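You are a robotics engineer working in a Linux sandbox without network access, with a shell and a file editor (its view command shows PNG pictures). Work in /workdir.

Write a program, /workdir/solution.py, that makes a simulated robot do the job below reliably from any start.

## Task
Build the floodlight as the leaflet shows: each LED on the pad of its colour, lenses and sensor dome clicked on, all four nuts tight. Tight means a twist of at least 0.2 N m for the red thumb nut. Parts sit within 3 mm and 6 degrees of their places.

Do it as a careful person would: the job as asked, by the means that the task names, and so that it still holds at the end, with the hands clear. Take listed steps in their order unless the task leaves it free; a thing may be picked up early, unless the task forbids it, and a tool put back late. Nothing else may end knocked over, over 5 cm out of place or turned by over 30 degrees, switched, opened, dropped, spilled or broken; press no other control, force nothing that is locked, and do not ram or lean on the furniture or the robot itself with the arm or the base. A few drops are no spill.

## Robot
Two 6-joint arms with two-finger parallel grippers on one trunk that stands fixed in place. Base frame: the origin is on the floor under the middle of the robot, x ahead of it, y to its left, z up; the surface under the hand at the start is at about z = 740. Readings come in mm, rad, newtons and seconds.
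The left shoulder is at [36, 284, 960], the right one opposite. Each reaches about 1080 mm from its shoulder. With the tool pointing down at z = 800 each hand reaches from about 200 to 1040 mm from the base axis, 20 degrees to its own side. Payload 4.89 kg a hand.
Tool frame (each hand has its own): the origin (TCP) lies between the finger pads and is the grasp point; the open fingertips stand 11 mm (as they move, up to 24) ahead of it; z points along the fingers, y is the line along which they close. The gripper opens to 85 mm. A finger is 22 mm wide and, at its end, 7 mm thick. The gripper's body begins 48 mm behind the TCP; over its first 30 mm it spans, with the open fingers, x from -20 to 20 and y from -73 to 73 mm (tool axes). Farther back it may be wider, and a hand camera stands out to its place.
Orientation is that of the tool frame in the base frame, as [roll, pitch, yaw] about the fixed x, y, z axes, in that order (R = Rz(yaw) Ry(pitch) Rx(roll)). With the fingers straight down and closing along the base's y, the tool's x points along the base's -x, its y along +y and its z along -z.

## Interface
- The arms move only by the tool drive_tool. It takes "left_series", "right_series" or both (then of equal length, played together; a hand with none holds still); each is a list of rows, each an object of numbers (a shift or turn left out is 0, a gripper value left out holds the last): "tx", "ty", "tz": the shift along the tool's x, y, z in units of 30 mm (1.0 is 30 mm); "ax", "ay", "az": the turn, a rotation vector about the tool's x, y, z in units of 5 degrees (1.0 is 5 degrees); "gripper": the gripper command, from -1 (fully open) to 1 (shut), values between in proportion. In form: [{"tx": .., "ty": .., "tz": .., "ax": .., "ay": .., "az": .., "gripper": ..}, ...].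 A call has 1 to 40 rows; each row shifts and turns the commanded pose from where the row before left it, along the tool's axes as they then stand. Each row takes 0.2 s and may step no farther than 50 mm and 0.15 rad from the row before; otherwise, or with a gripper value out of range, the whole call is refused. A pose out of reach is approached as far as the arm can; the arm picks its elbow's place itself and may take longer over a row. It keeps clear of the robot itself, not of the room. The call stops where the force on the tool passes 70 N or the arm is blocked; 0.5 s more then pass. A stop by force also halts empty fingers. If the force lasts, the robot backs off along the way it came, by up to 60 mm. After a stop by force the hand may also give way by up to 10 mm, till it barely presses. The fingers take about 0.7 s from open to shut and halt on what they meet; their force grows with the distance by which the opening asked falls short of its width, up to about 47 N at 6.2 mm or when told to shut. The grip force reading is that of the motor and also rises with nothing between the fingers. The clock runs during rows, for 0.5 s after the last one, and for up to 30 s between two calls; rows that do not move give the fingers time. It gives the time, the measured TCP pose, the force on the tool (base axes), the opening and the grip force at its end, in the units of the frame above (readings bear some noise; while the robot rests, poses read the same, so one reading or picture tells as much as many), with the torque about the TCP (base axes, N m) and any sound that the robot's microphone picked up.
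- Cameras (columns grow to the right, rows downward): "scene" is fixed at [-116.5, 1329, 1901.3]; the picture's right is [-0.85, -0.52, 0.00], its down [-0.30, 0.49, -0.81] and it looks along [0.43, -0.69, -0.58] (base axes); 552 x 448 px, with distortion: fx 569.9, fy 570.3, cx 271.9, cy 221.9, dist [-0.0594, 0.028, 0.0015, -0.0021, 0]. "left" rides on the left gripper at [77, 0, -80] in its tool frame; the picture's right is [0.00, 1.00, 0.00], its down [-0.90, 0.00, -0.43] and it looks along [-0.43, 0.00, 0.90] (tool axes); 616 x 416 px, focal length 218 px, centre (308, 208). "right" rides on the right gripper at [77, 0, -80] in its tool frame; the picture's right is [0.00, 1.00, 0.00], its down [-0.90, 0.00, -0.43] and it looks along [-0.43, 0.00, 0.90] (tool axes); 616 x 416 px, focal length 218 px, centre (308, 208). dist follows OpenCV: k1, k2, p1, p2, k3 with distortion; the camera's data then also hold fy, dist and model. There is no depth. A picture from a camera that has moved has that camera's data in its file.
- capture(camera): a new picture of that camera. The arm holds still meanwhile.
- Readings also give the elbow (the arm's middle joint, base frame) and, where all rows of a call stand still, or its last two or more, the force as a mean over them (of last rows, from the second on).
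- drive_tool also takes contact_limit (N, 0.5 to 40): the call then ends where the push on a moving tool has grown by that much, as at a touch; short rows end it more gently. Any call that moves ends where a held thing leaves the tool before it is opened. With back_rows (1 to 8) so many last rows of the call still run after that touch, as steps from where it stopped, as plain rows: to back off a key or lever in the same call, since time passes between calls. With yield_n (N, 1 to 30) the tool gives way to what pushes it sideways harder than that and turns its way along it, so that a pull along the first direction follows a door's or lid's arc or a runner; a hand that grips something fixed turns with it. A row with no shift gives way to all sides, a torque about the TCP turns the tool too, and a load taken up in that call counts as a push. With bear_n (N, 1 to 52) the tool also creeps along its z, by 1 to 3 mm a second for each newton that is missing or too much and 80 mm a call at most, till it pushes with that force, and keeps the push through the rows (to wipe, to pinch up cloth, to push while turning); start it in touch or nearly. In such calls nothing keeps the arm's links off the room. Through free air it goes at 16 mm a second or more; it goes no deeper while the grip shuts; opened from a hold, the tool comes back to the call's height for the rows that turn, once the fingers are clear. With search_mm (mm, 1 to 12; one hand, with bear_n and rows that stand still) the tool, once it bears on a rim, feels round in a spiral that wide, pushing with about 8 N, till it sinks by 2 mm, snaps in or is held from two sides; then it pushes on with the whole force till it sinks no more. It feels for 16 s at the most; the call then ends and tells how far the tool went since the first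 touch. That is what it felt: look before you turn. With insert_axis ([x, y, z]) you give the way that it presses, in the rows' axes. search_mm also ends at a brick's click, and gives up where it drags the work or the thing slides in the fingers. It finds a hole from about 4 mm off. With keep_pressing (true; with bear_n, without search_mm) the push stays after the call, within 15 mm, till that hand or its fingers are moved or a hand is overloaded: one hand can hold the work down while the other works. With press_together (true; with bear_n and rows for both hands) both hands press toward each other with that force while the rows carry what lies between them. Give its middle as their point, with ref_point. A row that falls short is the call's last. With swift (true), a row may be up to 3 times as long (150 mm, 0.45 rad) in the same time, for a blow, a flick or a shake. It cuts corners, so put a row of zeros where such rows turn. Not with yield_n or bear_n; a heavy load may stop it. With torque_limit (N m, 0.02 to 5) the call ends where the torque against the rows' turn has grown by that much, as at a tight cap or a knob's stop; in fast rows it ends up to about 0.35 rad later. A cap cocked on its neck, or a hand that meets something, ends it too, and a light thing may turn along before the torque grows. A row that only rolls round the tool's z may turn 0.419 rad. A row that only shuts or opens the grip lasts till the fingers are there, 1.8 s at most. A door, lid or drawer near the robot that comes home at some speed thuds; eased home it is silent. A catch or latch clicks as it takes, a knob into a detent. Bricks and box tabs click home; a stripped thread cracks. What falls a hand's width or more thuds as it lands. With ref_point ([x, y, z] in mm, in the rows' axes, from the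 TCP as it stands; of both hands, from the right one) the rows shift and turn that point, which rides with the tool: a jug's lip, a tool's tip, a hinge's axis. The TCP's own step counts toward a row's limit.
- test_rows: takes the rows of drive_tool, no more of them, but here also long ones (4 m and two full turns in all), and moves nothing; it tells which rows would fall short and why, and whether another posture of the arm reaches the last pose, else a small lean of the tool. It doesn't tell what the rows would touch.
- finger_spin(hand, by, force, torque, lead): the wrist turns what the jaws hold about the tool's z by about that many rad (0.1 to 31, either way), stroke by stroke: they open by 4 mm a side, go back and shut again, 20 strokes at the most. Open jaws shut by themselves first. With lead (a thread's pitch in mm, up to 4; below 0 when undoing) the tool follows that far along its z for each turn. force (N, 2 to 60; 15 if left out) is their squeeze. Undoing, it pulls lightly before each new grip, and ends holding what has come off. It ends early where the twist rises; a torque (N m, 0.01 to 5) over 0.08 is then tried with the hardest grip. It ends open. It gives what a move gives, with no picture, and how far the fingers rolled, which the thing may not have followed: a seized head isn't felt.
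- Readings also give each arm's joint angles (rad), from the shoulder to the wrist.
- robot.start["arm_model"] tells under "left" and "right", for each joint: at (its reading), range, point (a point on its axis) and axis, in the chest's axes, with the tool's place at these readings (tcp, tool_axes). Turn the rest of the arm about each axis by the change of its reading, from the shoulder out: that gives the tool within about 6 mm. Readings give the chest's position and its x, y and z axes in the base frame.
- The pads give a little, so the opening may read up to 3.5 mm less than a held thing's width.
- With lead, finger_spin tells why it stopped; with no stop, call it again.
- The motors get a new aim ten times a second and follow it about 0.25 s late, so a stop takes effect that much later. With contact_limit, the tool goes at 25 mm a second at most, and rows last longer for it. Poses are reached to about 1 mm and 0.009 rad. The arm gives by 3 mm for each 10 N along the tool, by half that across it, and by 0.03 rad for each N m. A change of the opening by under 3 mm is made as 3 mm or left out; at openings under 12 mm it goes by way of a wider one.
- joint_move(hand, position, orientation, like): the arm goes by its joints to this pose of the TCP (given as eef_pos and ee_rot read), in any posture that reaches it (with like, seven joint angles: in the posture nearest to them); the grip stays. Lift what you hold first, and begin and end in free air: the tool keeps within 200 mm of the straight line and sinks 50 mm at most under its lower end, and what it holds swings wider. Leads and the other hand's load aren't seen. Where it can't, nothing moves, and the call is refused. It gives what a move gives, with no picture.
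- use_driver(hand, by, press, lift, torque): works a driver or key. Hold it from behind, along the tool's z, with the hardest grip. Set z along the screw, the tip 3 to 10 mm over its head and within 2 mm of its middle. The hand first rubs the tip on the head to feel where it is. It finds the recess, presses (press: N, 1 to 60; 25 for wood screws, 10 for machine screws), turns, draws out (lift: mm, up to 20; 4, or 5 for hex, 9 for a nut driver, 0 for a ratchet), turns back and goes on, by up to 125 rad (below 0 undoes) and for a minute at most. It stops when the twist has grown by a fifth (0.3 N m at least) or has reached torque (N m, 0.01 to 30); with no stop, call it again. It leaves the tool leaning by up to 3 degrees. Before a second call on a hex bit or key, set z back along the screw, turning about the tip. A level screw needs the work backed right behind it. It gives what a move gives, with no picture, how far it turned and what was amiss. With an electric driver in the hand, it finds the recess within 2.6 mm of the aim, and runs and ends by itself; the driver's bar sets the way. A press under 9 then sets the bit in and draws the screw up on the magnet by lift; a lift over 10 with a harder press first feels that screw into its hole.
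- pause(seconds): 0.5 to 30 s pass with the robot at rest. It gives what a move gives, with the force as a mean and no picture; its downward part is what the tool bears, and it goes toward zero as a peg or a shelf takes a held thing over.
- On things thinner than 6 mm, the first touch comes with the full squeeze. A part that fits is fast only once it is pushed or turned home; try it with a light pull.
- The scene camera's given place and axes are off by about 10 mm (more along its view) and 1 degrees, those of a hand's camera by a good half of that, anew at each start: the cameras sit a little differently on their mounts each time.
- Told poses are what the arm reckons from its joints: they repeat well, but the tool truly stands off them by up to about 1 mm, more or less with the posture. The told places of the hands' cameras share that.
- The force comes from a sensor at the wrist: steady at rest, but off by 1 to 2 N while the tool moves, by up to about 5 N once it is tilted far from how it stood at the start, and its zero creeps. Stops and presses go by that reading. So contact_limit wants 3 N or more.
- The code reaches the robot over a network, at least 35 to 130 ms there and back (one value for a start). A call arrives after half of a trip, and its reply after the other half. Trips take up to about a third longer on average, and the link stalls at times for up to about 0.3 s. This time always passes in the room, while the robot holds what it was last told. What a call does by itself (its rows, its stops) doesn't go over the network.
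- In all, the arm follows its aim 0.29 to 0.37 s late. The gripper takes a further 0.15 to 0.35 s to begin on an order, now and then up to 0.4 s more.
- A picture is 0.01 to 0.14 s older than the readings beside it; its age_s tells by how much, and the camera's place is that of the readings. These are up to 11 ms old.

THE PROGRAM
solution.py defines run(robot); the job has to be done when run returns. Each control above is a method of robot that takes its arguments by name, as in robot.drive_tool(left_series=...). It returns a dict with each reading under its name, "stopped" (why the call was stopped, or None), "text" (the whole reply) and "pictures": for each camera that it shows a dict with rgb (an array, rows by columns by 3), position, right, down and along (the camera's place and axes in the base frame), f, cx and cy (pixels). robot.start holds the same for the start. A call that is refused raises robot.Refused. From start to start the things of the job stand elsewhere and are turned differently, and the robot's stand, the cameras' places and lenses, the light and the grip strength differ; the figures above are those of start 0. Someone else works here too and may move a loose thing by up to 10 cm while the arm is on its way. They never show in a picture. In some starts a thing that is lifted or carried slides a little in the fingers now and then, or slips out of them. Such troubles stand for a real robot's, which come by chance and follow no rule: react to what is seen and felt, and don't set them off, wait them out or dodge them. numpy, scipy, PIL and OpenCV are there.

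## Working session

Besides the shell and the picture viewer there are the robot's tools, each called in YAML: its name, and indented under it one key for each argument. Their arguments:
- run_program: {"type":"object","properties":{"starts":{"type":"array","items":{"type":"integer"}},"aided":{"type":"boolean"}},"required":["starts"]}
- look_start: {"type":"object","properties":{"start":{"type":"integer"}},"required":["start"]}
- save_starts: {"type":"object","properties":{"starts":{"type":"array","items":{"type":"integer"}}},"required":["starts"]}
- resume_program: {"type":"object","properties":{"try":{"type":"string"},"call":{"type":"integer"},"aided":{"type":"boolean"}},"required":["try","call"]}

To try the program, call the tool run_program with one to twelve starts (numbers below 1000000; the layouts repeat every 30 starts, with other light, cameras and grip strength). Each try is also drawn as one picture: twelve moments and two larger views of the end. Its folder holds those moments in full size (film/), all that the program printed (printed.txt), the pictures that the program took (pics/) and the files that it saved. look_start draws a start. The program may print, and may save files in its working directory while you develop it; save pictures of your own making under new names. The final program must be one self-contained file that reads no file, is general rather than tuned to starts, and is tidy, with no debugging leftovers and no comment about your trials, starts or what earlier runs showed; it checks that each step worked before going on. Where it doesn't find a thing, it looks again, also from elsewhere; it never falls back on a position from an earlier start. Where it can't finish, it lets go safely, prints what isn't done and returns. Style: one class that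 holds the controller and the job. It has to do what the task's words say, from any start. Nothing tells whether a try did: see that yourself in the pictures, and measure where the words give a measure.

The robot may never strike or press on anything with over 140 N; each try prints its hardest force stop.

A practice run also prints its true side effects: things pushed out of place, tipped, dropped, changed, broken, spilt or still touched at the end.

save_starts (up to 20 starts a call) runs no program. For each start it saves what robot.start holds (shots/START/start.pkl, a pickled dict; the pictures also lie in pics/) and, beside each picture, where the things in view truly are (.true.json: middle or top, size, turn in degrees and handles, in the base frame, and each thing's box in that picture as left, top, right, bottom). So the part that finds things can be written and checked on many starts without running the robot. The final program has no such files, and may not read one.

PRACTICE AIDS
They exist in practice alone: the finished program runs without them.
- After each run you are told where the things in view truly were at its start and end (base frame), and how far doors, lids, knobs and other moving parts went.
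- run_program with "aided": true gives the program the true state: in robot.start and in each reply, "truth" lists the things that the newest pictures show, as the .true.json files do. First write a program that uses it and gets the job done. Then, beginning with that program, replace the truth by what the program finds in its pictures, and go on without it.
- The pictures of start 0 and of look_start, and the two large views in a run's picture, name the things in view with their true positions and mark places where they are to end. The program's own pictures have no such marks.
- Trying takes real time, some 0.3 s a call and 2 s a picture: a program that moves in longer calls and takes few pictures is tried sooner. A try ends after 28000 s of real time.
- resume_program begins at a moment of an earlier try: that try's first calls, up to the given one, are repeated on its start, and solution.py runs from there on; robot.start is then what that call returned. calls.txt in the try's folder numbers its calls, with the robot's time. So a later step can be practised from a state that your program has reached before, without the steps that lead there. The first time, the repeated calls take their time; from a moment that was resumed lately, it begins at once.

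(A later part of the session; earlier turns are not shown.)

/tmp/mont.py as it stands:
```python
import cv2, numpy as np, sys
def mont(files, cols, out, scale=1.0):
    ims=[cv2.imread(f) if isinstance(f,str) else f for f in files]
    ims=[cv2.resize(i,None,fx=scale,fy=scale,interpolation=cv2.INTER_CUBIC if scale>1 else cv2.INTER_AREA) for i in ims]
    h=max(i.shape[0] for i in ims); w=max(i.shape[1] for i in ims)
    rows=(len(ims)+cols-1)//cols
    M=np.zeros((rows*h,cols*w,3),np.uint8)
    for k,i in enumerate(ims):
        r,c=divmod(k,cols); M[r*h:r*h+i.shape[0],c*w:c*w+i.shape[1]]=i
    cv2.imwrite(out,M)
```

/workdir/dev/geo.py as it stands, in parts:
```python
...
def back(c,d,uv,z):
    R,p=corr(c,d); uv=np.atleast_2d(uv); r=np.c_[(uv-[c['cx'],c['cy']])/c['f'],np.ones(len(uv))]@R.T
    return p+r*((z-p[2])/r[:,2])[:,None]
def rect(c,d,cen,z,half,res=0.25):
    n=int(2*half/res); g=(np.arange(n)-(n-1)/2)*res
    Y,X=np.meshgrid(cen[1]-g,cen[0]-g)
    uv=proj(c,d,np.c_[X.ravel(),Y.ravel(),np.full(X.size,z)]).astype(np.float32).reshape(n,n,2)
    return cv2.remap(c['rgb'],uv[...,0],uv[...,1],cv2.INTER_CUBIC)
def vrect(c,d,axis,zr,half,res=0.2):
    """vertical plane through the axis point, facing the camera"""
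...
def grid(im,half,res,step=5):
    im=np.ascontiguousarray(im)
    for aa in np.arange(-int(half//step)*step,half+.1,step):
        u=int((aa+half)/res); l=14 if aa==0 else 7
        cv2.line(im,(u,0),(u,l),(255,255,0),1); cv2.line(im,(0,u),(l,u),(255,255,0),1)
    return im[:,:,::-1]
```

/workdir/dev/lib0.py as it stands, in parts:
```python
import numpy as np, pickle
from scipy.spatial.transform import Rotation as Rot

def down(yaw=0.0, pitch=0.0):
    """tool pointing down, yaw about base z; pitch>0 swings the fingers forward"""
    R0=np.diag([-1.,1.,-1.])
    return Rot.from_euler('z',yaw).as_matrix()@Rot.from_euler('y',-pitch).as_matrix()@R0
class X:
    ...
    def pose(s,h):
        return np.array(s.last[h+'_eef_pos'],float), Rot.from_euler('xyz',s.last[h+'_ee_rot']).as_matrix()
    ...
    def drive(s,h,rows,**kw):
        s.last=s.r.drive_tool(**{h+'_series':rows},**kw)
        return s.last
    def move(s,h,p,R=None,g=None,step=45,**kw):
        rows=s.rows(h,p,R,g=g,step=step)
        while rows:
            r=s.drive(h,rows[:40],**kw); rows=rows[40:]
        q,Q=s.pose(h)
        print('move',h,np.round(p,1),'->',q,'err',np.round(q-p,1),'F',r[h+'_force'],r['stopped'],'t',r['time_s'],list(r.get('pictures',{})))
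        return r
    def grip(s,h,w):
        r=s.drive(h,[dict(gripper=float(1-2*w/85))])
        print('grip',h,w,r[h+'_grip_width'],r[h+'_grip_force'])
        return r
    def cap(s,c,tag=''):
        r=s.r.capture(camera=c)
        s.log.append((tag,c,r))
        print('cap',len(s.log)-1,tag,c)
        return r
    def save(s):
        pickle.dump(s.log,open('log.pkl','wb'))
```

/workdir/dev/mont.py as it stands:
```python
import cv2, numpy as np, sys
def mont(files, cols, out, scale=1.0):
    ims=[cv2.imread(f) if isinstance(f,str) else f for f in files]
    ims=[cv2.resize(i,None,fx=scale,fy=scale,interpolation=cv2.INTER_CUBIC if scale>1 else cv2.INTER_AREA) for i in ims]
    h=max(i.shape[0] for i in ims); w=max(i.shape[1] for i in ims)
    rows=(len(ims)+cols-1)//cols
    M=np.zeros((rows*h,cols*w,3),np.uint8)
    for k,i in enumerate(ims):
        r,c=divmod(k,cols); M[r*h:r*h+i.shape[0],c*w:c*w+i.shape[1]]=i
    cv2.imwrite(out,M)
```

View /workdir/dev/m.png

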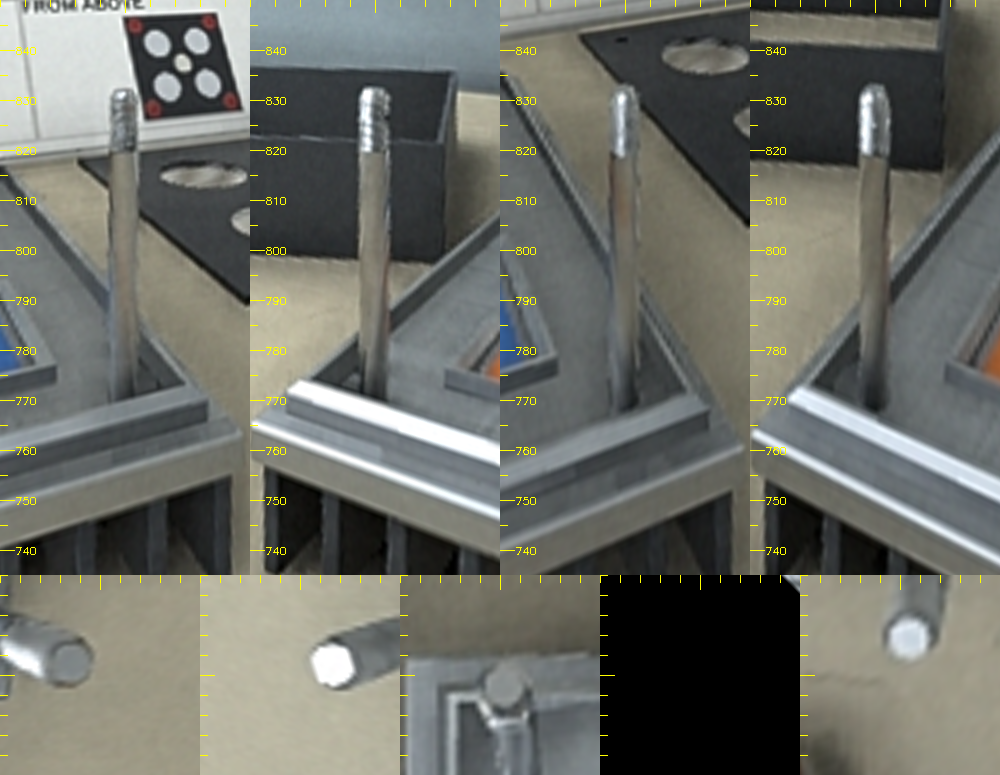

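```bash
cd /workdir/dev; python3 - <<'E'
from geo import *
D=pickle.load(open('D0.pkl','rb'))
L=pickle.load(open('../runs/003_start0/log.pkl','rb'))
c=L[6][2]['pictures']['right']
print(back(c,D['right'],[616-586/1.6,416-(1040-666)/1.6],760))
E
cd /workdir; python3 - <<'E'
s=open('dev/lib0.py').read()
s=s.replace("import numpy as np, pickle","import numpy as np, pickle\nnp.set_printoptions(suppress=True,precision=2,linewidth=200)")
s=s.replace("        print('move',h,np.round(p,1),'->',q,'err',np.round(q-p,1),'F',r[h+'_force'],r['stopped'],'t',r['time_s'],list(r.get('pictures',{})))","        if r['stopped'] or np.abs(q-p).max()>2: print('move',h,np.round(p,1),'->',q,'F',r[h+'_force'],r['stopped'],'t',r['time_s'])")
s=s.replace("        s.log.append((tag,c,r))\n        print('cap',len(s.log)-1,tag,c)","        r=dict(r); r['last']={k:v for k,v in s.last.items() if k!='pictures'}\n        s.log.append((tag,c,r))")
open('dev/lib0.py','w').write(s)
E
cat dev/lib0.py > solution.py; cat >> solution.py <<'E'
def run(robot):
    x=X(robot); h='right'
    # servo test
    x.move(h,[400,-300,800],down())
    for k in range(3): 
        r=x.drive(h,[{}]); print('zero',r['right_eef_pos'],r['right_ee_rot'])
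    for k in range(4): 
        r=x.drive(h,[dict(tx=0.3/30)]); print('0.3',r['right_eef_pos'],r['right_ee_rot'])
    for k in range(4): 
        r=x.drive(h,[dict(ty=(-1)**k)]); print('30',r['right_eef_pos'],r['right_ee_rot'])
    tip={}
    for w in (85,62,50,36,26,14,0):
        x.move(h,[400,-300,772],down()); x.grip(h,w); x.cap(h,'fing%d'%w)
        r=x.drive(h,[dict(tz=1/30)]*26,contact_limit=4)
        r2=robot.pause(seconds=0.5); x.last=r2
        print('touch',w,r2['right_grip_width'],r['right_eef_pos'],r['right_force'],r2['right_eef_pos'],r2['right_force'],r['stopped'])
        tip[w]=r2['right_eef_pos'][2]-740
    print(r['text'])
    x.move(h,[400,-300,850],down()); x.grip(h,70)
    S=np.array([520,-60,930.])
    parts=[('led',[532,-12],24,36,6),('refl',[525,71],90,50,24),('lens',[500,-246],90,50,5),('dome',[498,-181],90,26,10),('nut',[786,-453],0,26,8)]
    for name,p,yw,w,zg in parts:
        R=down(np.radians(yw)); z=740+zg+tip[w]
        x.move('left',[S[0],S[1]+250,S[2]+50],down(-np.pi/2,1.126))
        x.move(h,p+[860],R); x.grip(h,min(85,w+16)); x.cap(h,name+'_hi')
        x.move(h,p+[800],R); x.cap(h,name+'_mid')
        x.move(h,p+[z],R); x.cap(h,name+'_open'); r=x.grip(h,w-10); x.cap(h,name+'_shut')
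        x.move(h,p+[860],R); x.move(h,S,down(np.pi/2)); x.cap(h,name+'_held')
        zc=S[2]-(z-740)+6
        x.move('left',[S[0],S[1]+50,zc+35],down(-np.pi/2,1.126)); x.drive('left',[{}]); x.cap('left',name+'_side')
        x.move('left',[S[0],S[1]+65,zc-25],down(-np.pi/2,1.8)); x.drive('left',[{}]); x.cap('left',name+'_below')
        x.move('left',[S[0],S[1]+250,S[2]+50],down(-np.pi/2,1.126))
        x.move(h,p+[860],R); x.move(h,p+[z+0.5],R); x.grip(h,min(85,w+16)); x.move(h,p+[880],R)
    x.grip(h,0)
    x.move(h,[700,-100,880],down()); x.move(h,[700,-95,790],down())
    x.cap(h,'push0')
    r=x.drive(h,[dict(ty=1/30)]*30,contact_limit=15); print('push',r['right_eef_pos'],r['right_force'],r['stopped'])
    x.move(h,[700,-95,790],down()); x.cap(h,'push1')
    x.move(h,[700,-100,880],down())
    x.save()
E
```

```text
[[ 497.809 -168.96   760.   ]]
```

```bash
cd /workdir; sed -i 's/\[498,-181\]/[497,-169]/' solution.py
```

```text
(no output)
```

run_program:
  starts: [0]
  aided: true

```text
start 0: the program ran to its end; ended at 213 s after 177 calls; force stops 0; side effects: none; picture: runs/005_start0/film.png
truly, at the start (base frame, mm): warm flood led middle [532.0, -12.0, 746.0], turned 114.0 degrees; flood reflector middle [831.0, 483.0, 756.0], turned 98.0 degrees; cool flood led middle [637.0, 283.0, 746.0], turned -105.0 degrees; flood reflector middle [743.0, 453.0, 756.0], turned 120.0 degrees; warm flood led middle [422.0, -175.0, 746.0], turned -83.0 degrees; flood reflector middle [525.0, 71.0, 756.0], turned -35.0 degrees; cool flood led middle [550.0, -102.0, 746.0], turned -117.0 degrees; flood reflector middle [506.0, 292.0, 756.0], turned 80.0 degrees; floodlight shell middle [813.0, 237.0, 763.0], turned -68.0 degrees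; floodlight front middle [795.0, -215.0, 748.0], turned -90.0 degrees; flood lens middle [637.0, -250.0, 745.0], turned 28.0 degrees; red thumb nut middle [615.0, 375.0, 747.0], turned 108.0 degrees; flood lens middle [430.0, -109.0, 745.0], turned 87.0 degrees; red thumb nut middle [602.0, 209.0, 747.0], turned -15.0 degrees; flood lens middle [750.0, -371.0, 745.0], turned -92.0 degrees; flood lens middle [500.0, -246.0, 745.0], turned -90.0 degrees
truly, at the end (base frame, mm): warm flood led middle [531.0, -12.0, 746.0], turned 114.0 degrees; flood reflector middle [831.0, 483.0, 756.0], turned 98.0 degrees; cool flood led middle [637.0, 283.0, 746.0], turned -104.0 degrees; flood reflector middle [743.0, 453.0, 756.0], turned 120.0 degrees; warm flood led middle [422.0, -175.0, 746.0], turned -83.0 degrees; flood reflector middle [525.0, 71.0, 756.0], turned -35.0 degrees; cool flood led middle [550.0, -102.0, 746.0], turned -117.0 degrees; flood reflector middle [566.0, 309.0, 758.0], turned 70.0 degrees; floodlight shell middle [813.0, 237.0, 763.0], turned -68.0 degrees; floodlight front middle [795.0, -215.0, 748.0], turned -90.0 degrees; flood lens middle [637.0, -250.0, 745.0], turned 28.0 degrees; red thumb nut middle [615.0, 375.0, 747.0], turned 108.0 degrees; flood lens middle [430.0, -109.0, 745.0], turned 87.0 degrees; flood lens middle [750.0, -371.0, 745.0], turned -92.0 degrees; red thumb nut middle [786.0, -453.0, 747.0], turned 96.0 degrees; flood lens middle [499.0, -246.0, 745.0], turned -90.0 degrees
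ve left [520.   5. 882.] -> [519.9  -0.5 903. ] F [2.2, 2.9, -0.4] None t 83.0
grip right 52 52.4 0.1
grip right 66 66.4 0.1
grip right 40 49.6 38.6
move left [520.    5.  865.9] -> [522.3  -2.3 893.8] F [3.0, 3.0, -2.6] stopped in row 5 (left hand): the arm was blocked (forearm on something outside); the commanded pose is now the measured one t 109.7
grip right 66 66.9 0.1
grip right 66 66.9 0.0
grip right 40 50.1 45.7
move left [520.    5.  884.9] -> [519.3  -0.7 908.3] F [2.1, 2.7, -1.1] None t 135.3
grip right 66 66.4 0.0
grip right 42 42.3 0.0
grip right 16 29.7 46.9
move left [520.    5.  877.1] -> [519.2  -0.6 901.3] F [2.5, 2.3, -0.7] None t 159.5
move left [520. 190. 980.] -> [521.5 190.6 977.2] F [1.4, 2.0, -0.4] None t 163.0
grip right 42 42.3 0.1
move right [ 786 -453  860] -> [ 774.8 -438.2  863.1] F [0.3, 0.8, 0.0] stopped in row 12 (right hand): the arm was blocked; the commanded pose is now the measured one t 172.4
grip right 42 42.3 0.0
move right [ 786 -453  800] -> [ 776.7 -438.4  854.9] F [0.1, 0.1, 0.2] stopped in row 2 (right hand): the arm was blocked; the commanded pose is now the measured one t 174.4
move right [ 786.  -453.   771.9] -> [ 778.7 -426.3  848.7] F [0.0, 0.2, 0.4] stopped in row 2 (right hand): the arm was blocked (forearm on something outside); the commanded pose is now the measured one t 176.3
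grip right 16 16.5 0.0
move right [ 786 -453  860] -> [ 782.3 -437.8  854.4] F [0.1, 0.9, 0.1] stopped in row 1 (right hand): the arm was blocked (forearm on something outside); the commanded pose is now the measured one t 179.1
move left [520.    5.  879.1] -> [519.7  -0.9 902.1] F [1.9, 3.3, -0.6] stopped in row 5 (left hand): the arm was blocked; the commanded pose is now the measured one t 187.3
move right [ 786 -453  860] -> [ 776.2 -437.1  862.7] F [-0.1, 0.1, -0.1] stopped in row 12 (right hand): the arm was blocked; the commanded pose is now the measured one t 194.0
move right [ 786.  -453.   772.4] -> [ 777.7 -426.6  852. ] F [0.4, 0.2, 0.0] stopped in row 3 (right hand): the arm was blocked (forearm on something outside); the commanded pose is now the measured one t 195.8
grip right 42 42.3 0.0
move right [ 786 -453  880] -> [ 782.1 -437.2  866.3] F [-0.2, 0.3, -0.3] stopped in row 1 (right hand): the arm was blocked; the commanded pose is now the measured one t 198.2
grip right 0 0.0 34.2
push [700.6, -68.4, 790.4] [-0.8, -9.4, 2.4] None
move right [700 -95 790] -> [699.7 -92.2 789.1] F [0.1, 0.3, -0.3] None t 211.3
```

```bash
cd /workdir; head -c 5000 runs/005_start0/printed.txt | cut -c1-170 | grep -v -e '^grip right 66' -e chest -e elbow; ls runs/005_start0/film
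```

```text
zero [399.8, -299.9, 799.8] [-3.141, 0.0, 3.14]
zero [399.8, -299.9, 799.8] [-3.141, 0.0, 3.14]
zero [399.8, -299.9, 799.8] [-3.141, 0.0, 3.14]
0.3 [399.8, -299.9, 799.8] [-3.141, 0.0, 3.14]
0.3 [399.8, -299.9, 799.8] [-3.141, 0.0, 3.14]
0.3 [399.8, -299.9, 799.8] [-3.141, 0.0, 3.14]
0.3 [399.8, -299.9, 799.8] [-3.141, 0.0, 3.14]
30 [398.4, -270.1, 800.0] [-3.14, 0.0, 3.14]
30 [399.1, -299.7, 800.2] [3.139, 0.0, 3.141]
30 [399.2, -270.3, 800.2] [-3.14, 0.0, 3.14]
30 [398.7, -299.6, 800.0] [3.138, 0.0, -3.141]
grip right 85 85.1 0.1
touch 85 85.1 [400.8, -300.8, 750.9] [0.2, 0.3, 0.4] [400.8, -300.7, 750.9] [-0.2, 0.0, 0.1] stopped in row 24 (right hand): the force on the tool changed by as much as w
grip right 62 62.4 0.0
touch 62 62.4 [399.5, -299.6, 758.4] [-0.1, 0.1, 0.2] [399.6, -299.5, 758.4] [0.0, -0.1, 0.5] stopped in row 16 (right hand): the force on the tool changed by as much as 
grip right 50 50.4 0.1
touch 50 50.4 [400.2, -300.2, 761.1] [0.7, 0.2, 0.6] [400.2, -300.2, 761.1] [0.3, 0.1, 0.4] stopped in row 13 (right hand): the force on the tool changed by as much as wa
grip right 36 36.4 0.0
touch 36 36.4 [400.0, -299.8, 763.0] [0.3, 0.1, 0.6] [400.0, -299.8, 763.0] [0.5, 0.5, 0.2] stopped in row 11 (right hand): the force on the tool changed by as much as wa
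grip right 26 26.3 0.1
touch 26 26.3 [400.0, -299.9, 763.9] [0.2, 0.1, 0.7] [400.0, -299.9, 763.9] [0.2, -0.2, 0.6] stopped in row 11 (right hand): the force on the tool changed by as much as w
grip right 14 14.3 0.1
touch 14 14.3 [400.0, -299.9, 764.3] [0.2, 0.3, 0.6] [400.0, -299.9, 764.3] [0.0, 0.4, 0.2] stopped in row 10 (right hand): the force on the tool changed by as much as wa
grip right 0 0.0 34.7
touch 0 0.0 [399.7, -300.4, 764.0] [0.2, 0.1, 0.2] [399.8, -300.4, 764.0] [0.1, -0.1, 0.2] stopped in row 11 (right hand): the force on the tool changed by as much as was
time_s: 59.2
left_eef_pos: [522.2, 203.9, 1017.2]
left_ee_rot: [-3.142, 0.0, -3.141]
left_force: [-0.1, 0.2, 0.4]
left_ft_torque: [-0.02, 0.01, -0.02]
left_grip_width: 85.1
left_grip_force: 0.0
left_joint angles: [0.171, 0.049, 0.0, 1.847, 1.895, 1.571, 0.171]
right_eef_pos: [399.7, -300.4, 764.0]
right_ee_rot: [-3.138, -0.002, -3.14]
right_force: [0.2, 0.1, 0.2]
right_ft_torque: [0.0, 0.03, 0.01]
right_grip_width: 0.0
right_grip_force: 34.5
right_joint angles: [-0.04, 0.232, 0.0, 2.552, 2.784, 1.574, -0.044]
right joints allow a turn about the tool's z of: [2.967, -2.967]
stopped in row 11 (right hand): the force on the tool changed by as much as was asked; the commanded pose now lies on the row's line, as far along as the tool got
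grip right 70 70.8 0.3
grip right 52 51.5 0.0
grip right 26 36.1 44.6
move left [520.   5. 882.] -> [519.9  -0.5 903. ] F [2.2, 2.9, -0.4] None t 83.0
grip right 52 52.4 0.1
grip right 40 49.6 38.6
move left [520.    5.  865.9] -> [522.3  -2.3 893.8] F [3.0, 3.0, -2.6] stopped in row 5 (left hand): the arm was blocked (forearm on something outside); the commanded po
grip right 40 50.1 45.7
move left [520.    5.  884.9] -> [519.3  -0.7 908.3] F [2.1, 2.7, -1.1] None t 135.3
grip right 42 42.3 0.0
grip right 16 29.7 46.9
move left [520.    5.  877.1] -> [519.2  -0.6 901.3] F [2.5, 2.3, -0.7] None t 159.5
move left [520. 190. 980.] -> [521.5 190.6 977.2] F [1.4, 2.0, -0.4] None t 163.0
grip right 42 42.3 0.1
move right [ 786 -453  860] -> [ 774.8 -438.2  863.1] F [0.3, 0.8, 0.0] stopped in row 12 (right hand): the arm was blocked; the commanded pose is now the measured one t 
grip right 42 42.3 0.0
move right [ 786 -453  800] -> [ 776.7 -438.4  854.9] F [0.1, 0.1, 0.2] stopped in row 2 (right hand): the arm was blocked; the commanded pose is now the measured one t 1
move right [ 786.  -453.   771.9] -> [ 778.7 -426.3  848.7] F [0.0, 0.2, 0.4] stopped in row 2 (right hand): the arm was blocked (forearm on something outside); the comma
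grip right 16 16.5 0.0
move right [ 786 -453  860] -> [ 782.3 -437.8  854.4] F [0.1, 0.9, 0.1] stopped in row 1 (right hand): the arm was blocked (forearm on something outside); the commanded p
00_0s.png
01_20s.png
02_34s.png
03_53s.png
04_72s.png
05_89s.png
06_100s.png
07_117s.png
08_139s.png
09_164s.png
10_184s.png
11_213s.png
```

View /workdir/runs/005_start0/film.png

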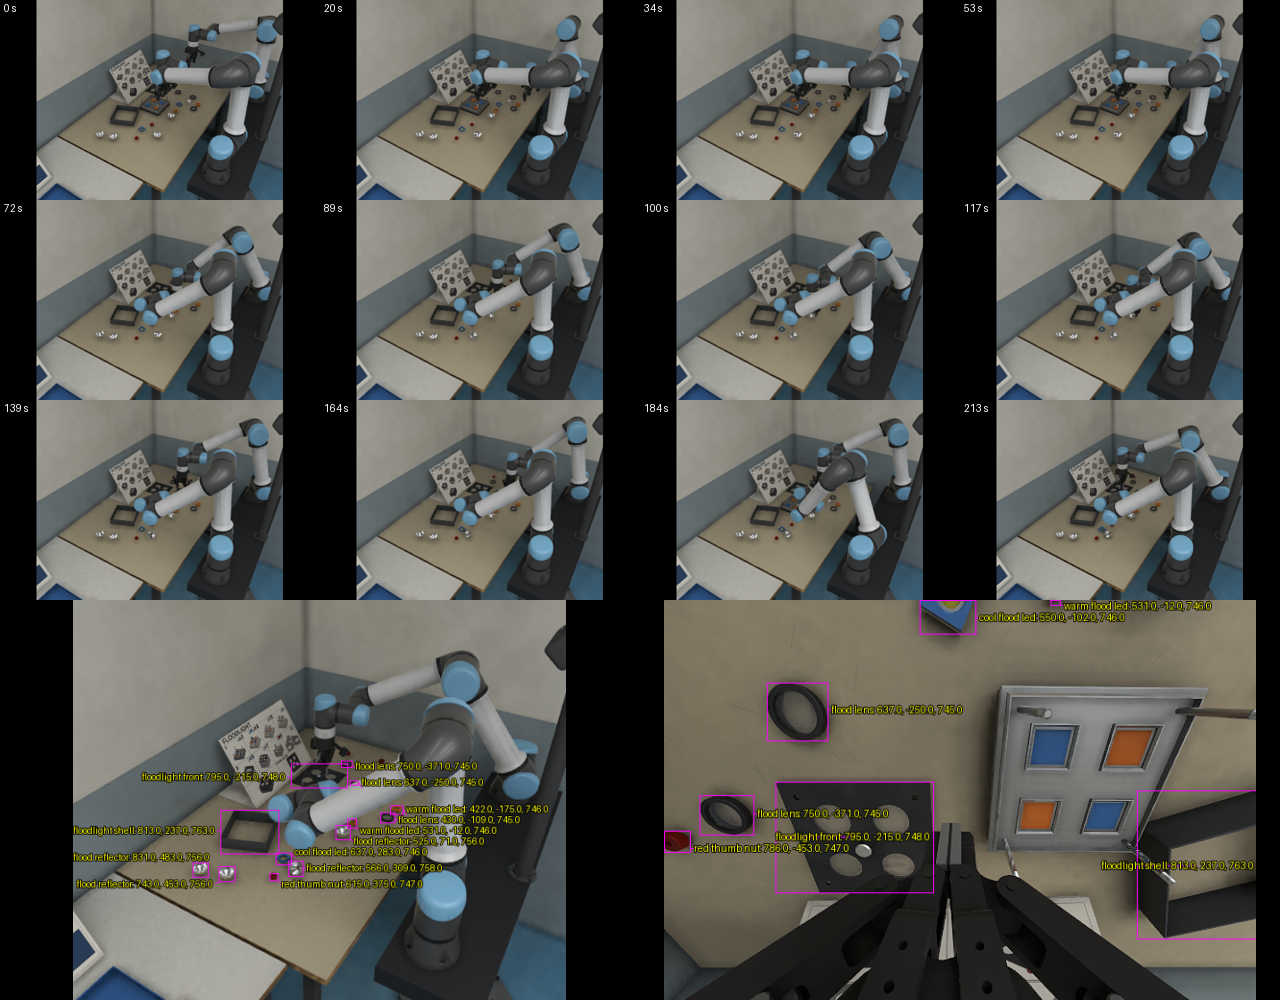

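```bash
cd /workdir/dev; python3 - <<'E'
from geo import *
L=pickle.load(open('../runs/005_start0/log.pkl','rb')); D=pickle.load(open('D0.pkl','rb'))
T={t:(h,r) for t,h,r in L}
ims=[]
for n in ('led','refl','lens','dome'):
    h,r=T[n+'_side']; c=r['pictures'][h]; p=np.array(r['last']['right_eef_pos'])
    zt={'led':763+6,'refl':761.1+24,'lens':761.1+5,'dome':763.9+10}[n]
    z0=p[2]-(zt-740)
    print(n,p,z0,T[n+'_shut'][1]['last']['right_eef_pos'])
    ims.append(vrect(c,D[h],p[:2],(z0-10,z0+40),32,0.16))
a=np.hstack(ims); ims=[]
for n in ('led','refl','lens','dome'):
    h,r=T[n+'_below']; c=r['pictures'][h]; p=np.array(r['last']['right_eef_pos'])
    zt={'led':763+6,'refl':761.1+24,'lens':761.1+5,'dome':763.9+10}[n]
    z0=p[2]-(zt-740)
    ims.append(vrect(c,D[h],p[:2],(z0-15,z0+35),32,0.16))
b=np.hstack(ims); ims=[]
for n in ('led','refl','lens','dome'):
    h,r=T[n+'_held']; c=r['pictures'][h]
    ims.append(cv2.resize(c['rgb'][180:340,220:380,::-1],None,fx=2.5,fy=2.5,interpolation=cv2.INTER_CUBIC))
cv2.imwrite('m.png',np.vstack([a,b,np.hstack(ims)]))
for t in ('push0','push1'):
    c=T[t][1]['pictures']['right']
    im=rect(c,D['right'],[664.3,-21.4],770,25,0.25).astype(float); m=(im[...,2]-im[...,0])>60
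    yy,xx=np.nonzero(m); print(t,664.3+25-(yy.mean()+.5)*.25,-21.4+25-(xx.mean()+.5)*.25)
E
```

```text
led [519.6 -60.1 930.2] 901.2 [532.0, -12.0, 769.0]
refl [520.9 -60.4 930.8] 885.6999999999999 [525.7, 70.3, 785.2]
lens [520.4 -60.1 930.3] 904.1999999999999 [499.5, -246.3, 766.5]
dome [520.3 -59.6 930.4] 896.5 [497.3, -168.9, 774.0]
push0 664.2272076181969 -21.48494704268487
push1 664.4255017561464 -12.327213998996486
```

View /workdir/dev/m.png

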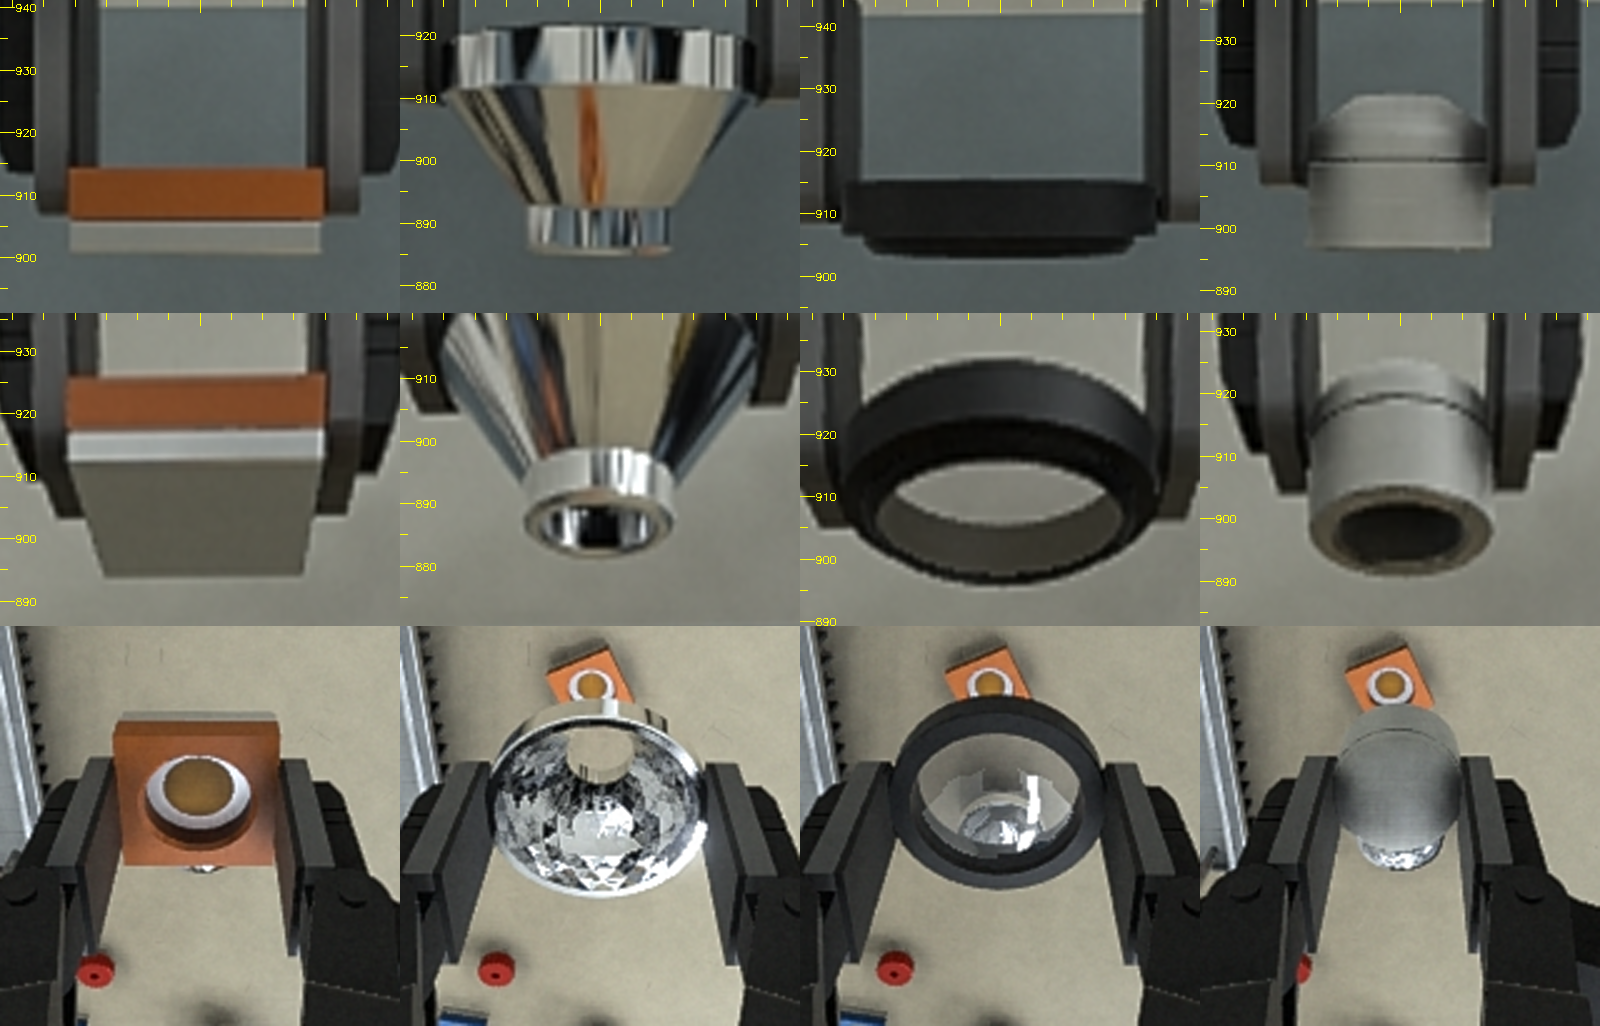

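```bash
cd /workdir; cat dev/lib0.py > solution.py; cat >> solution.py <<'E'
def run(robot):
    x=X(robot); h='right'
    x.move('left',[450,400,1050],down())
    x.move(h,[720,-100,900],down())
    def show(tag,r): print(tag,r['right_eef_pos'],(np.array(Rot.from_matrix(x.pose(h)[1]@down().T).as_rotvec())*1000).round(0))
    show('0',x.last)
    for st in (0.5,1,2):
        for k in range(5): show('x%.1f'%st,x.drive(h,[dict(tx=st/30)]))
        show('back',x.drive(h,[dict(tx=-5*st/30)]))
    for k in range(5):
        show('updown',x.drive(h,[dict(tz=-0.3),dict(tz=0.3)]))
    for k in range(5):
        show('updown slow',x.drive(h,[dict(tz=-0.3),{},{}]+[dict(tz=0.3/9)]*9))
    for k in range(6):
        show('down 2',x.drive(h,[dict(tz=2/30)]))
    for k in range(4):
        show('down 6 cl',x.drive(h,[dict(tz=2/30)]*3,contact_limit=5))
    for k in range(4):
        show('rot .3',x.drive(h,[dict(az=0.06)]))
    x.move(h,[720,-200,900],down())
    x.move(h,[786,-400,900],down(-np.pi/2,0.3)); x.cap(h,'wall')
    x.move(h,[786,-400,830],down(-np.pi/2,0.6)); x.cap(h,'wall')
    x.move(h,[786,-453,800],down(-np.pi/2,0.3)); x.cap(h,'nut')
    x.move(h,[786,-400,830],down(-np.pi/2,0.6))
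    x.move(h,[760,-215,860],down(0,0.3));x.cap(h,'front')
    x.move(h,[795,-215,800],down(0,0));x.cap(h,'front')
    x.move(h,[795,-215,830],down(np.pi/2,0));x.cap(h,'front')
    x.move(h,[795,-215,1000],down(0))
    x.move(h,[450,-330,1050],down())
    h='left'
    x.move(h,[813,237,900],down(0.38));x.cap(h,'shell')
    x.move(h,[813,237,860],down(0.38+np.pi/2));x.cap(h,'shell')
    x.move(h,[602,209,860],down(0));x.cap(h,'nut')
    x.move(h,[602,209,775],down(0));x.cap(h,'nut')
    x.move(h,[602,209,900],down(0))
    x.move(h,[610,230,800],down(0,0.6));x.cap(h,'nut')
    x.move(h,[602,209,900],down(0))
    x.save()
E
```

```text
(no output)
```

run_program:
  starts: [0]
  aided: true

```text
start 0: the program ran to its end; ended at 101 s after 72 calls; force stops 0; side effects: none; picture: runs/006_start0/film.png
truly, at the start (base frame, mm): warm flood led middle [532.0, -12.0, 746.0], turned 114.0 degrees; flood reflector middle [831.0, 483.0, 756.0], turned 98.0 degrees; cool flood led middle [637.0, 283.0, 746.0], turned -105.0 degrees; flood reflector middle [743.0, 453.0, 756.0], turned 120.0 degrees; warm flood led middle [422.0, -175.0, 746.0], turned -83.0 degrees; flood reflector middle [525.0, 71.0, 756.0], turned -35.0 degrees; cool flood led middle [550.0, -102.0, 746.0], turned -117.0 degrees; flood reflector middle [506.0, 292.0, 756.0], turned 80.0 degrees; floodlight shell middle [813.0, 237.0, 763.0], turned -68.0 degrees; floodlight front middle [795.0, -215.0, 748.0], turned -90.0 degrees; flood lens middle [637.0, -250.0, 745.0], turned 28.0 degrees; red thumb nut middle [615.0, 375.0, 747.0], turned 108.0 degrees; flood lens middle [430.0, -109.0, 745.0], turned 87.0 degrees; red thumb nut middle [602.0, 209.0, 747.0], turned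 -15.0 degrees; flood lens middle [750.0, -371.0, 745.0], turned -92.0 degrees; flood lens middle [500.0, -246.0, 745.0], turned -90.0 degrees
truly, at the end (base frame, mm): warm flood led middle [532.0, -12.0, 746.0], turned 114.0 degrees; flood reflector middle [831.0, 483.0, 756.0], turned 98.0 degrees; cool flood led middle [637.0, 283.0, 746.0], turned -105.0 degrees; flood reflector middle [743.0, 453.0, 756.0], turned 120.0 degrees; warm flood led middle [422.0, -175.0, 746.0], turned -83.0 degrees; flood reflector middle [525.0, 71.0, 756.0], turned -35.0 degrees; cool flood led middle [550.0, -102.0, 746.0], turned -117.0 degrees; flood reflector middle [506.0, 292.0, 756.0], turned 80.0 degrees; floodlight shell middle [813.0, 237.0, 763.0], turned -68.0 degrees; floodlight front middle [795.0, -215.0, 748.0], turned -90.0 degrees; flood lens middle [637.0, -250.0, 745.0], turned 28.0 degrees; red thumb nut middle [615.0, 375.0, 747.0], turned 108.0 degrees; flood lens middle [430.0, -109.0, 745.0], turned 87.0 degrees; red thumb nut middle [602.0, 209.0, 747.0], turned -15.0 degrees; flood lens middle [750.0, -371.0, 745.0], turned -92.0 degrees; red thumb nut middle [786.0, -453.0, 747.0], turned 96.0 degrees
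0 [720.4, -100.0, 900.0] [-2.  4.  1.]
x0.5 [720.3, -100.1, 900.0] [-1.  0. -2.]
x0.5 [719.1, -99.7, 900.3] [-1.  0. -2.]
x0.5 [719.1, -99.7, 900.2] [-1.  0. -2.]
x0.5 [718.3, -100.4, 900.1] [-1.  0. -2.]
x0.5 [718.3, -100.4, 900.0] [-1.  0. -2.]
back [720.4, -100.1, 899.7] [-1.  0. -2.]
x1.0 [719.2, -99.7, 899.8] [-1.  0. -2.]
x1.0 [718.3, -100.2, 900.1] [-1.  0. -2.]
x1.0 [717.8, -99.4, 899.9] [-1.  0. -2.]
x1.0 [717.0, -100.0, 899.9] [-1.  0. -2.]
x1.0 [715.5, -99.7, 900.2] [-1.  0. -2.]
back [720.4, -100.0, 900.1] [-1.  0. -2.]
x2.0 [718.5, -99.9, 900.0] [-1.  0. -2.]
x2.0 [716.3, -99.6, 900.0] [-1.  0. -2.]
x2.0 [714.0, -99.9, 900.0] [-1.  0. -2.]
x2.0 [712.6, -99.3, 900.1] [-1.  0. -2.]
x2.0 [710.4, -99.6, 900.1] [-1.  0. -2.]
back [719.9, -99.8, 900.1] [-1.  0. -2.]
updown [720.0, -99.9, 900.5] [-1.  0. -2.]
updown [720.0, -99.8, 900.2] [-1.  0. -2.]
updown [720.0, -99.8, 900.4] [-1.  0. -2.]
updown [720.0, -99.9, 900.4] [-1.  0. -2.]
updown [720.1, -99.9, 900.1] [-1.  0. -2.]
updown slow [720.1, -99.9, 900.3] [-1.  0. -2.]
updown slow [720.1, -99.9, 900.3] [-1.  0. -2.]
updown slow [720.1, -100.0, 900.1] [-1.  0. -2.]
updown slow [720.1, -100.1, 900.4] [-1.  0. -2.]
updown slow [720.2, -100.1, 900.2] [-1.  0. -2.]
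down 2 [720.4, -99.9, 898.3] [-1.  0. -2.]
down 2 [720.5, -100.0, 896.1] [-1.  0. -2.]
down 2 [720.6, -99.7, 894.0] [-1.  0. -2.]
down 2 [720.6, -100.1, 892.1] [-1.  0. -2.]
down 2 [720.4, -99.9, 890.1] [-1.  0. -2.]
down 2 [720.3, -100.0, 888.0] [-1.  0. -2.]
down 6 cl [720.2, -100.2, 882.1] [-1.  0. -2.]
down 6 cl [720.4, -99.9, 876.4] [-1.  0. -2.]
down 6 cl [720.1, -100.1, 870.2] [-1.  0. -2.]
down 6 cl [720.5, -100.2, 864.4] [-1.  0. -2.]
rot .3 [720.4, -100.3, 864.4] [-1.  0. -2.]
rot .3 [720.4, -100.3, 864.4] [  0.  -0. -11.]
rot .3 [720.4, -100.3, 864.4] [  0.  -0. -20.]
rot .3 [720.4, -100.3, 864.4] [  0.  -0. -20.]
```

```bash
cd /workdir; cat $(ls -d runs/* | tail -1)/printed.txt | head -24; cd dev; python3 - <<'E'
import json,numpy as np
for s in range(30):
    t=json.load(open(f'/workdir/shots/{s}/pics/000_scene.true.json'))['things']
    o=[]
    for x in t:
        c=x['centre']; d=min(np.hypot(c[0]-60,c[1]-420),np.hypot(c[0]-60,c[1]+420))
        if 'shell' in x['name']: continue
        if d>905 or c[1]<-420: o.append('%s(%d,%d)d%d'%(x['name'].split()[-1][:4],c[0],c[1],d))
    print(s,*o)
E
```

```text
0 [720.4, -100.0, 900.0] [-2.  4.  1.]
x0.5 [720.3, -100.1, 900.0] [-1.  0. -2.]
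x0.5 [719.1, -99.7, 900.3] [-1.  0. -2.]
x0.5 [719.1, -99.7, 900.2] [-1.  0. -2.]
x0.5 [718.3, -100.4, 900.1] [-1.  0. -2.]
x0.5 [718.3, -100.4, 900.0] [-1.  0. -2.]
back [720.4, -100.1, 899.7] [-1.  0. -2.]
x1.0 [719.2, -99.7, 899.8] [-1.  0. -2.]
x1.0 [718.3, -100.2, 900.1] [-1.  0. -2.]
x1.0 [717.8, -99.4, 899.9] [-1.  0. -2.]
x1.0 [717.0, -100.0, 899.9] [-1.  0. -2.]
x1.0 [715.5, -99.7, 900.2] [-1.  0. -2.]
back [720.4, -100.0, 900.1] [-1.  0. -2.]
x2.0 [718.5, -99.9, 900.0] [-1.  0. -2.]
x2.0 [716.3, -99.6, 900.0] [-1.  0. -2.]
x2.0 [714.0, -99.9, 900.0] [-1.  0. -2.]
x2.0 [712.6, -99.3, 900.1] [-1.  0. -2.]
x2.0 [710.4, -99.6, 900.1] [-1.  0. -2.]
back [719.9, -99.8, 900.1] [-1.  0. -2.]
updown [720.0, -99.9, 900.5] [-1.  0. -2.]
updown [720.0, -99.8, 900.2] [-1.  0. -2.]
updown [720.0, -99.8, 900.4] [-1.  0. -2.]
updown [720.0, -99.9, 900.4] [-1.  0. -2.]
updown [720.1, -99.9, 900.1] [-1.  0. -2.]
0
1
2
3 refl(987,91)d983 refl(983,433)d923 lens(972,-363)d913
4 lens(843,-458)d783 nut(600,-432)d540
5 refl(995,442)d935 led(985,67)d990 nut(1008,-487)d950
6 lens(786,-572)d741 nut(681,-457)d622
7
8 lens(671,-464)d612 lens(774,-440)d714
9
10
11
12 lens(675,-481)d618
13 nut(711,-424)d651
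14 led(888,43)d909
15 nut(651,-468)d592
16 lens(714,-505)d659 nut(626,-514)d573
17 led(933,96)d931 nut(941,-6)d973 lens(900,-513)d845 lens(613,-426)d553 nut(770,-429)d710
18 lens(717,-494)d661
19
20 nut(930,-468)d871
21
22 led(937,46)d953 nut(922,141)d906 lens(802,-445)d742
23 refl(1050,345)d992 lens(1017,-471)d958
24 fron(945,-215)d908
25 led(931,3)d965 lens(773,-432)d713 nut(945,55)d957 nut(906,-497)d849
26 refl(975,420)d915 fron(945,-215)d908 nut(817,-454)d757
27 lens(627,-515)d574
28
29 nut(1027,-349)d969
```

```bash
cd /workdir/dev; python3 - <<'E'
from geo import *
L=pickle.load(open('../runs/006_start0/log.pkl','rb')); D=pickle.load(open('D0.pkl','rb'))
C=[(h,r['pictures'][h]) for t,h,r in L]
def R(i,cen,z,half,res,step=5): return grid(rect(C[i][1],D[C[i][0]],cen,z,half,res),half,res,step)
a=np.hstack([R(0,(786,-560),740,100,0.5,20),R(4,(795,-215),743,100,0.5,10),R(6,(813,237),786,120,0.6,10),R(9,(602,209),754,20,0.1)])
b=np.hstack([vrect(C[3][1],D['right'],(795,-215),(735,765),20,0.1),vrect(C[10][1],D['left'],(602,209),(735,765),20,0.1),R(4,(795-68,-215-68),743,20,0.1)[50:350],R(4,(795,-215),757,20,0.1)[50:350]])
cv2.imwrite('m.png',np.vstack([a,b]))
E
```

```text
(no output)
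```

View /workdir/dev/m.png

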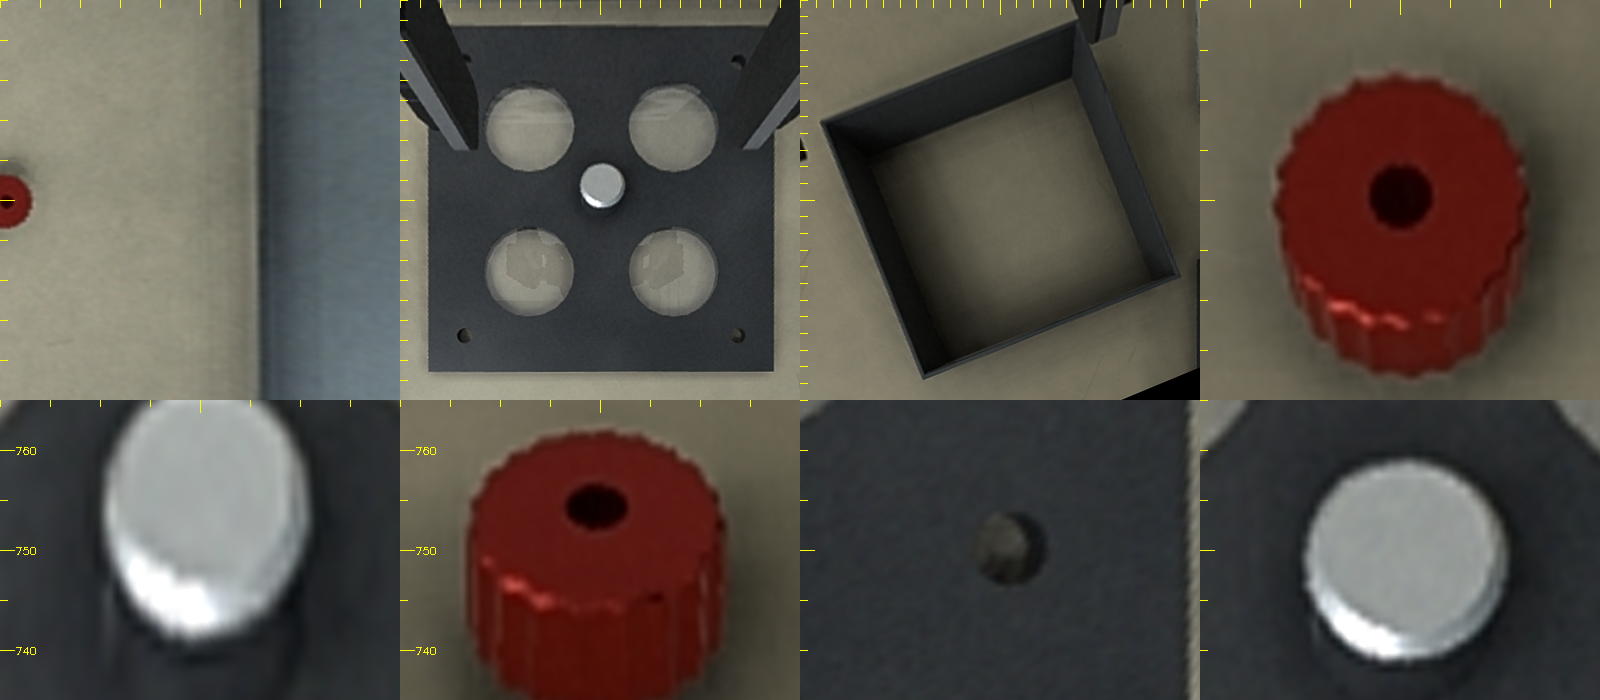

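```bash
cd /workdir; cat dev/lib0.py > solution.py; cat >> solution.py <<'E'
def run(robot):
    x=X(robot); h='right'
    x.move('left',[520,200,1050],down(-np.pi/2,1.126))
    x.move(h,[520,-60,1000],down(np.pi/2))
    x.move('left',[520,120,1085],down(-np.pi/2,1.126))
    for w in (85,58,44,10):
        x.grip(h,w); x.cap('left','w%d'%w); x.cap('right','self%d'%w)
    x.move(h,[520,-60,1000],down(0)); x.grip(h,58); x.cap('left','side')
    x.move('left',[520,200,1200],down(-np.pi/2,1.126)); x.cap('left','far')
    x.move(h,[520,-60,1000],down(-np.pi/2)); x.cap('left','cam')
    x.save()
E
```

```text
(no output)
```

run_program:
  starts: [0]
  aided: true

```text
start 0: the program ran to its end; ended at 24 s after 22 calls; force stops 0; side effects: none; picture: runs/007_start0/film.png
truly, at the start (base frame, mm): warm flood led middle [532.0, -12.0, 746.0], turned 114.0 degrees; flood reflector middle [831.0, 483.0, 756.0], turned 98.0 degrees; cool flood led middle [637.0, 283.0, 746.0], turned -105.0 degrees; flood reflector middle [743.0, 453.0, 756.0], turned 120.0 degrees; warm flood led middle [422.0, -175.0, 746.0], turned -83.0 degrees; flood reflector middle [525.0, 71.0, 756.0], turned -35.0 degrees; cool flood led middle [550.0, -102.0, 746.0], turned -117.0 degrees; flood reflector middle [506.0, 292.0, 756.0], turned 80.0 degrees; floodlight shell middle [813.0, 237.0, 763.0], turned -68.0 degrees; floodlight front middle [795.0, -215.0, 748.0], turned -90.0 degrees; flood lens middle [637.0, -250.0, 745.0], turned 28.0 degrees; red thumb nut middle [615.0, 375.0, 747.0], turned 108.0 degrees; flood lens middle [430.0, -109.0, 745.0], turned 87.0 degrees; red thumb nut middle [602.0, 209.0, 747.0], turned -15.0 degrees; flood lens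 middle [750.0, -371.0, 745.0], turned -92.0 degrees; flood lens middle [500.0, -246.0, 745.0], turned -90.0 degrees
truly, at the end (base frame, mm): warm flood led middle [532.0, -12.0, 746.0], turned 114.0 degrees; flood reflector middle [831.0, 483.0, 756.0], turned 98.0 degrees; cool flood led middle [637.0, 283.0, 746.0], turned -105.0 degrees; flood reflector middle [743.0, 453.0, 756.0], turned 120.0 degrees; warm flood led middle [422.0, -175.0, 746.0], turned -83.0 degrees; flood reflector middle [525.0, 71.0, 756.0], turned -35.0 degrees; cool flood led middle [550.0, -102.0, 746.0], turned -117.0 degrees; flood reflector middle [506.0, 292.0, 756.0], turned 80.0 degrees; floodlight shell middle [813.0, 237.0, 763.0], turned -68.0 degrees; floodlight front middle [795.0, -215.0, 748.0], turned -90.0 degrees; flood lens middle [637.0, -250.0, 745.0], turned 28.0 degrees; red thumb nut middle [615.0, 375.0, 747.0], turned 108.0 degrees; flood lens middle [430.0, -109.0, 745.0], turned 87.0 degrees; red thumb nut middle [602.0, 209.0, 747.0], turned -15.0 degrees; flood lens middle [750.0, -371.0, 745.0], turned -92.0 degrees; red thumb nut middle [786.0, -453.0, 747.0], turned 96.0 degrees
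grip right 85 85.1 0.1
grip right 58 58.5 0.1
grip right 44 44.5 0.2
grip right 10 10.4 0.1
grip right 58 58.0 0.1
```

```bash
cd /workdir/dev; python3 - <<'E'
from geo import *
L=pickle.load(open('../runs/007_start0/log.pkl','rb')); D=pickle.load(open('D0.pkl','rb'))
T={t:r['pictures'][h] for t,h,r in L}
g=lambda im:(255*(im/255.)**0.6).astype(np.uint8)
a=np.hstack([g(vrect(T[t],D['left'],(520,-60),(965,1165),110,0.55)) for t in ('w85','w58','w10','side')])
b=np.hstack([g(cv2.resize(cv2.rotate(T[t]['rgb'][:,:,::-1],cv2.ROTATE_180),(800,540))) for t in ('far','cam')])
cv2.imwrite('m.png',np.vstack([a[:,:1600],b]))
E
```

```text
(no output)
```

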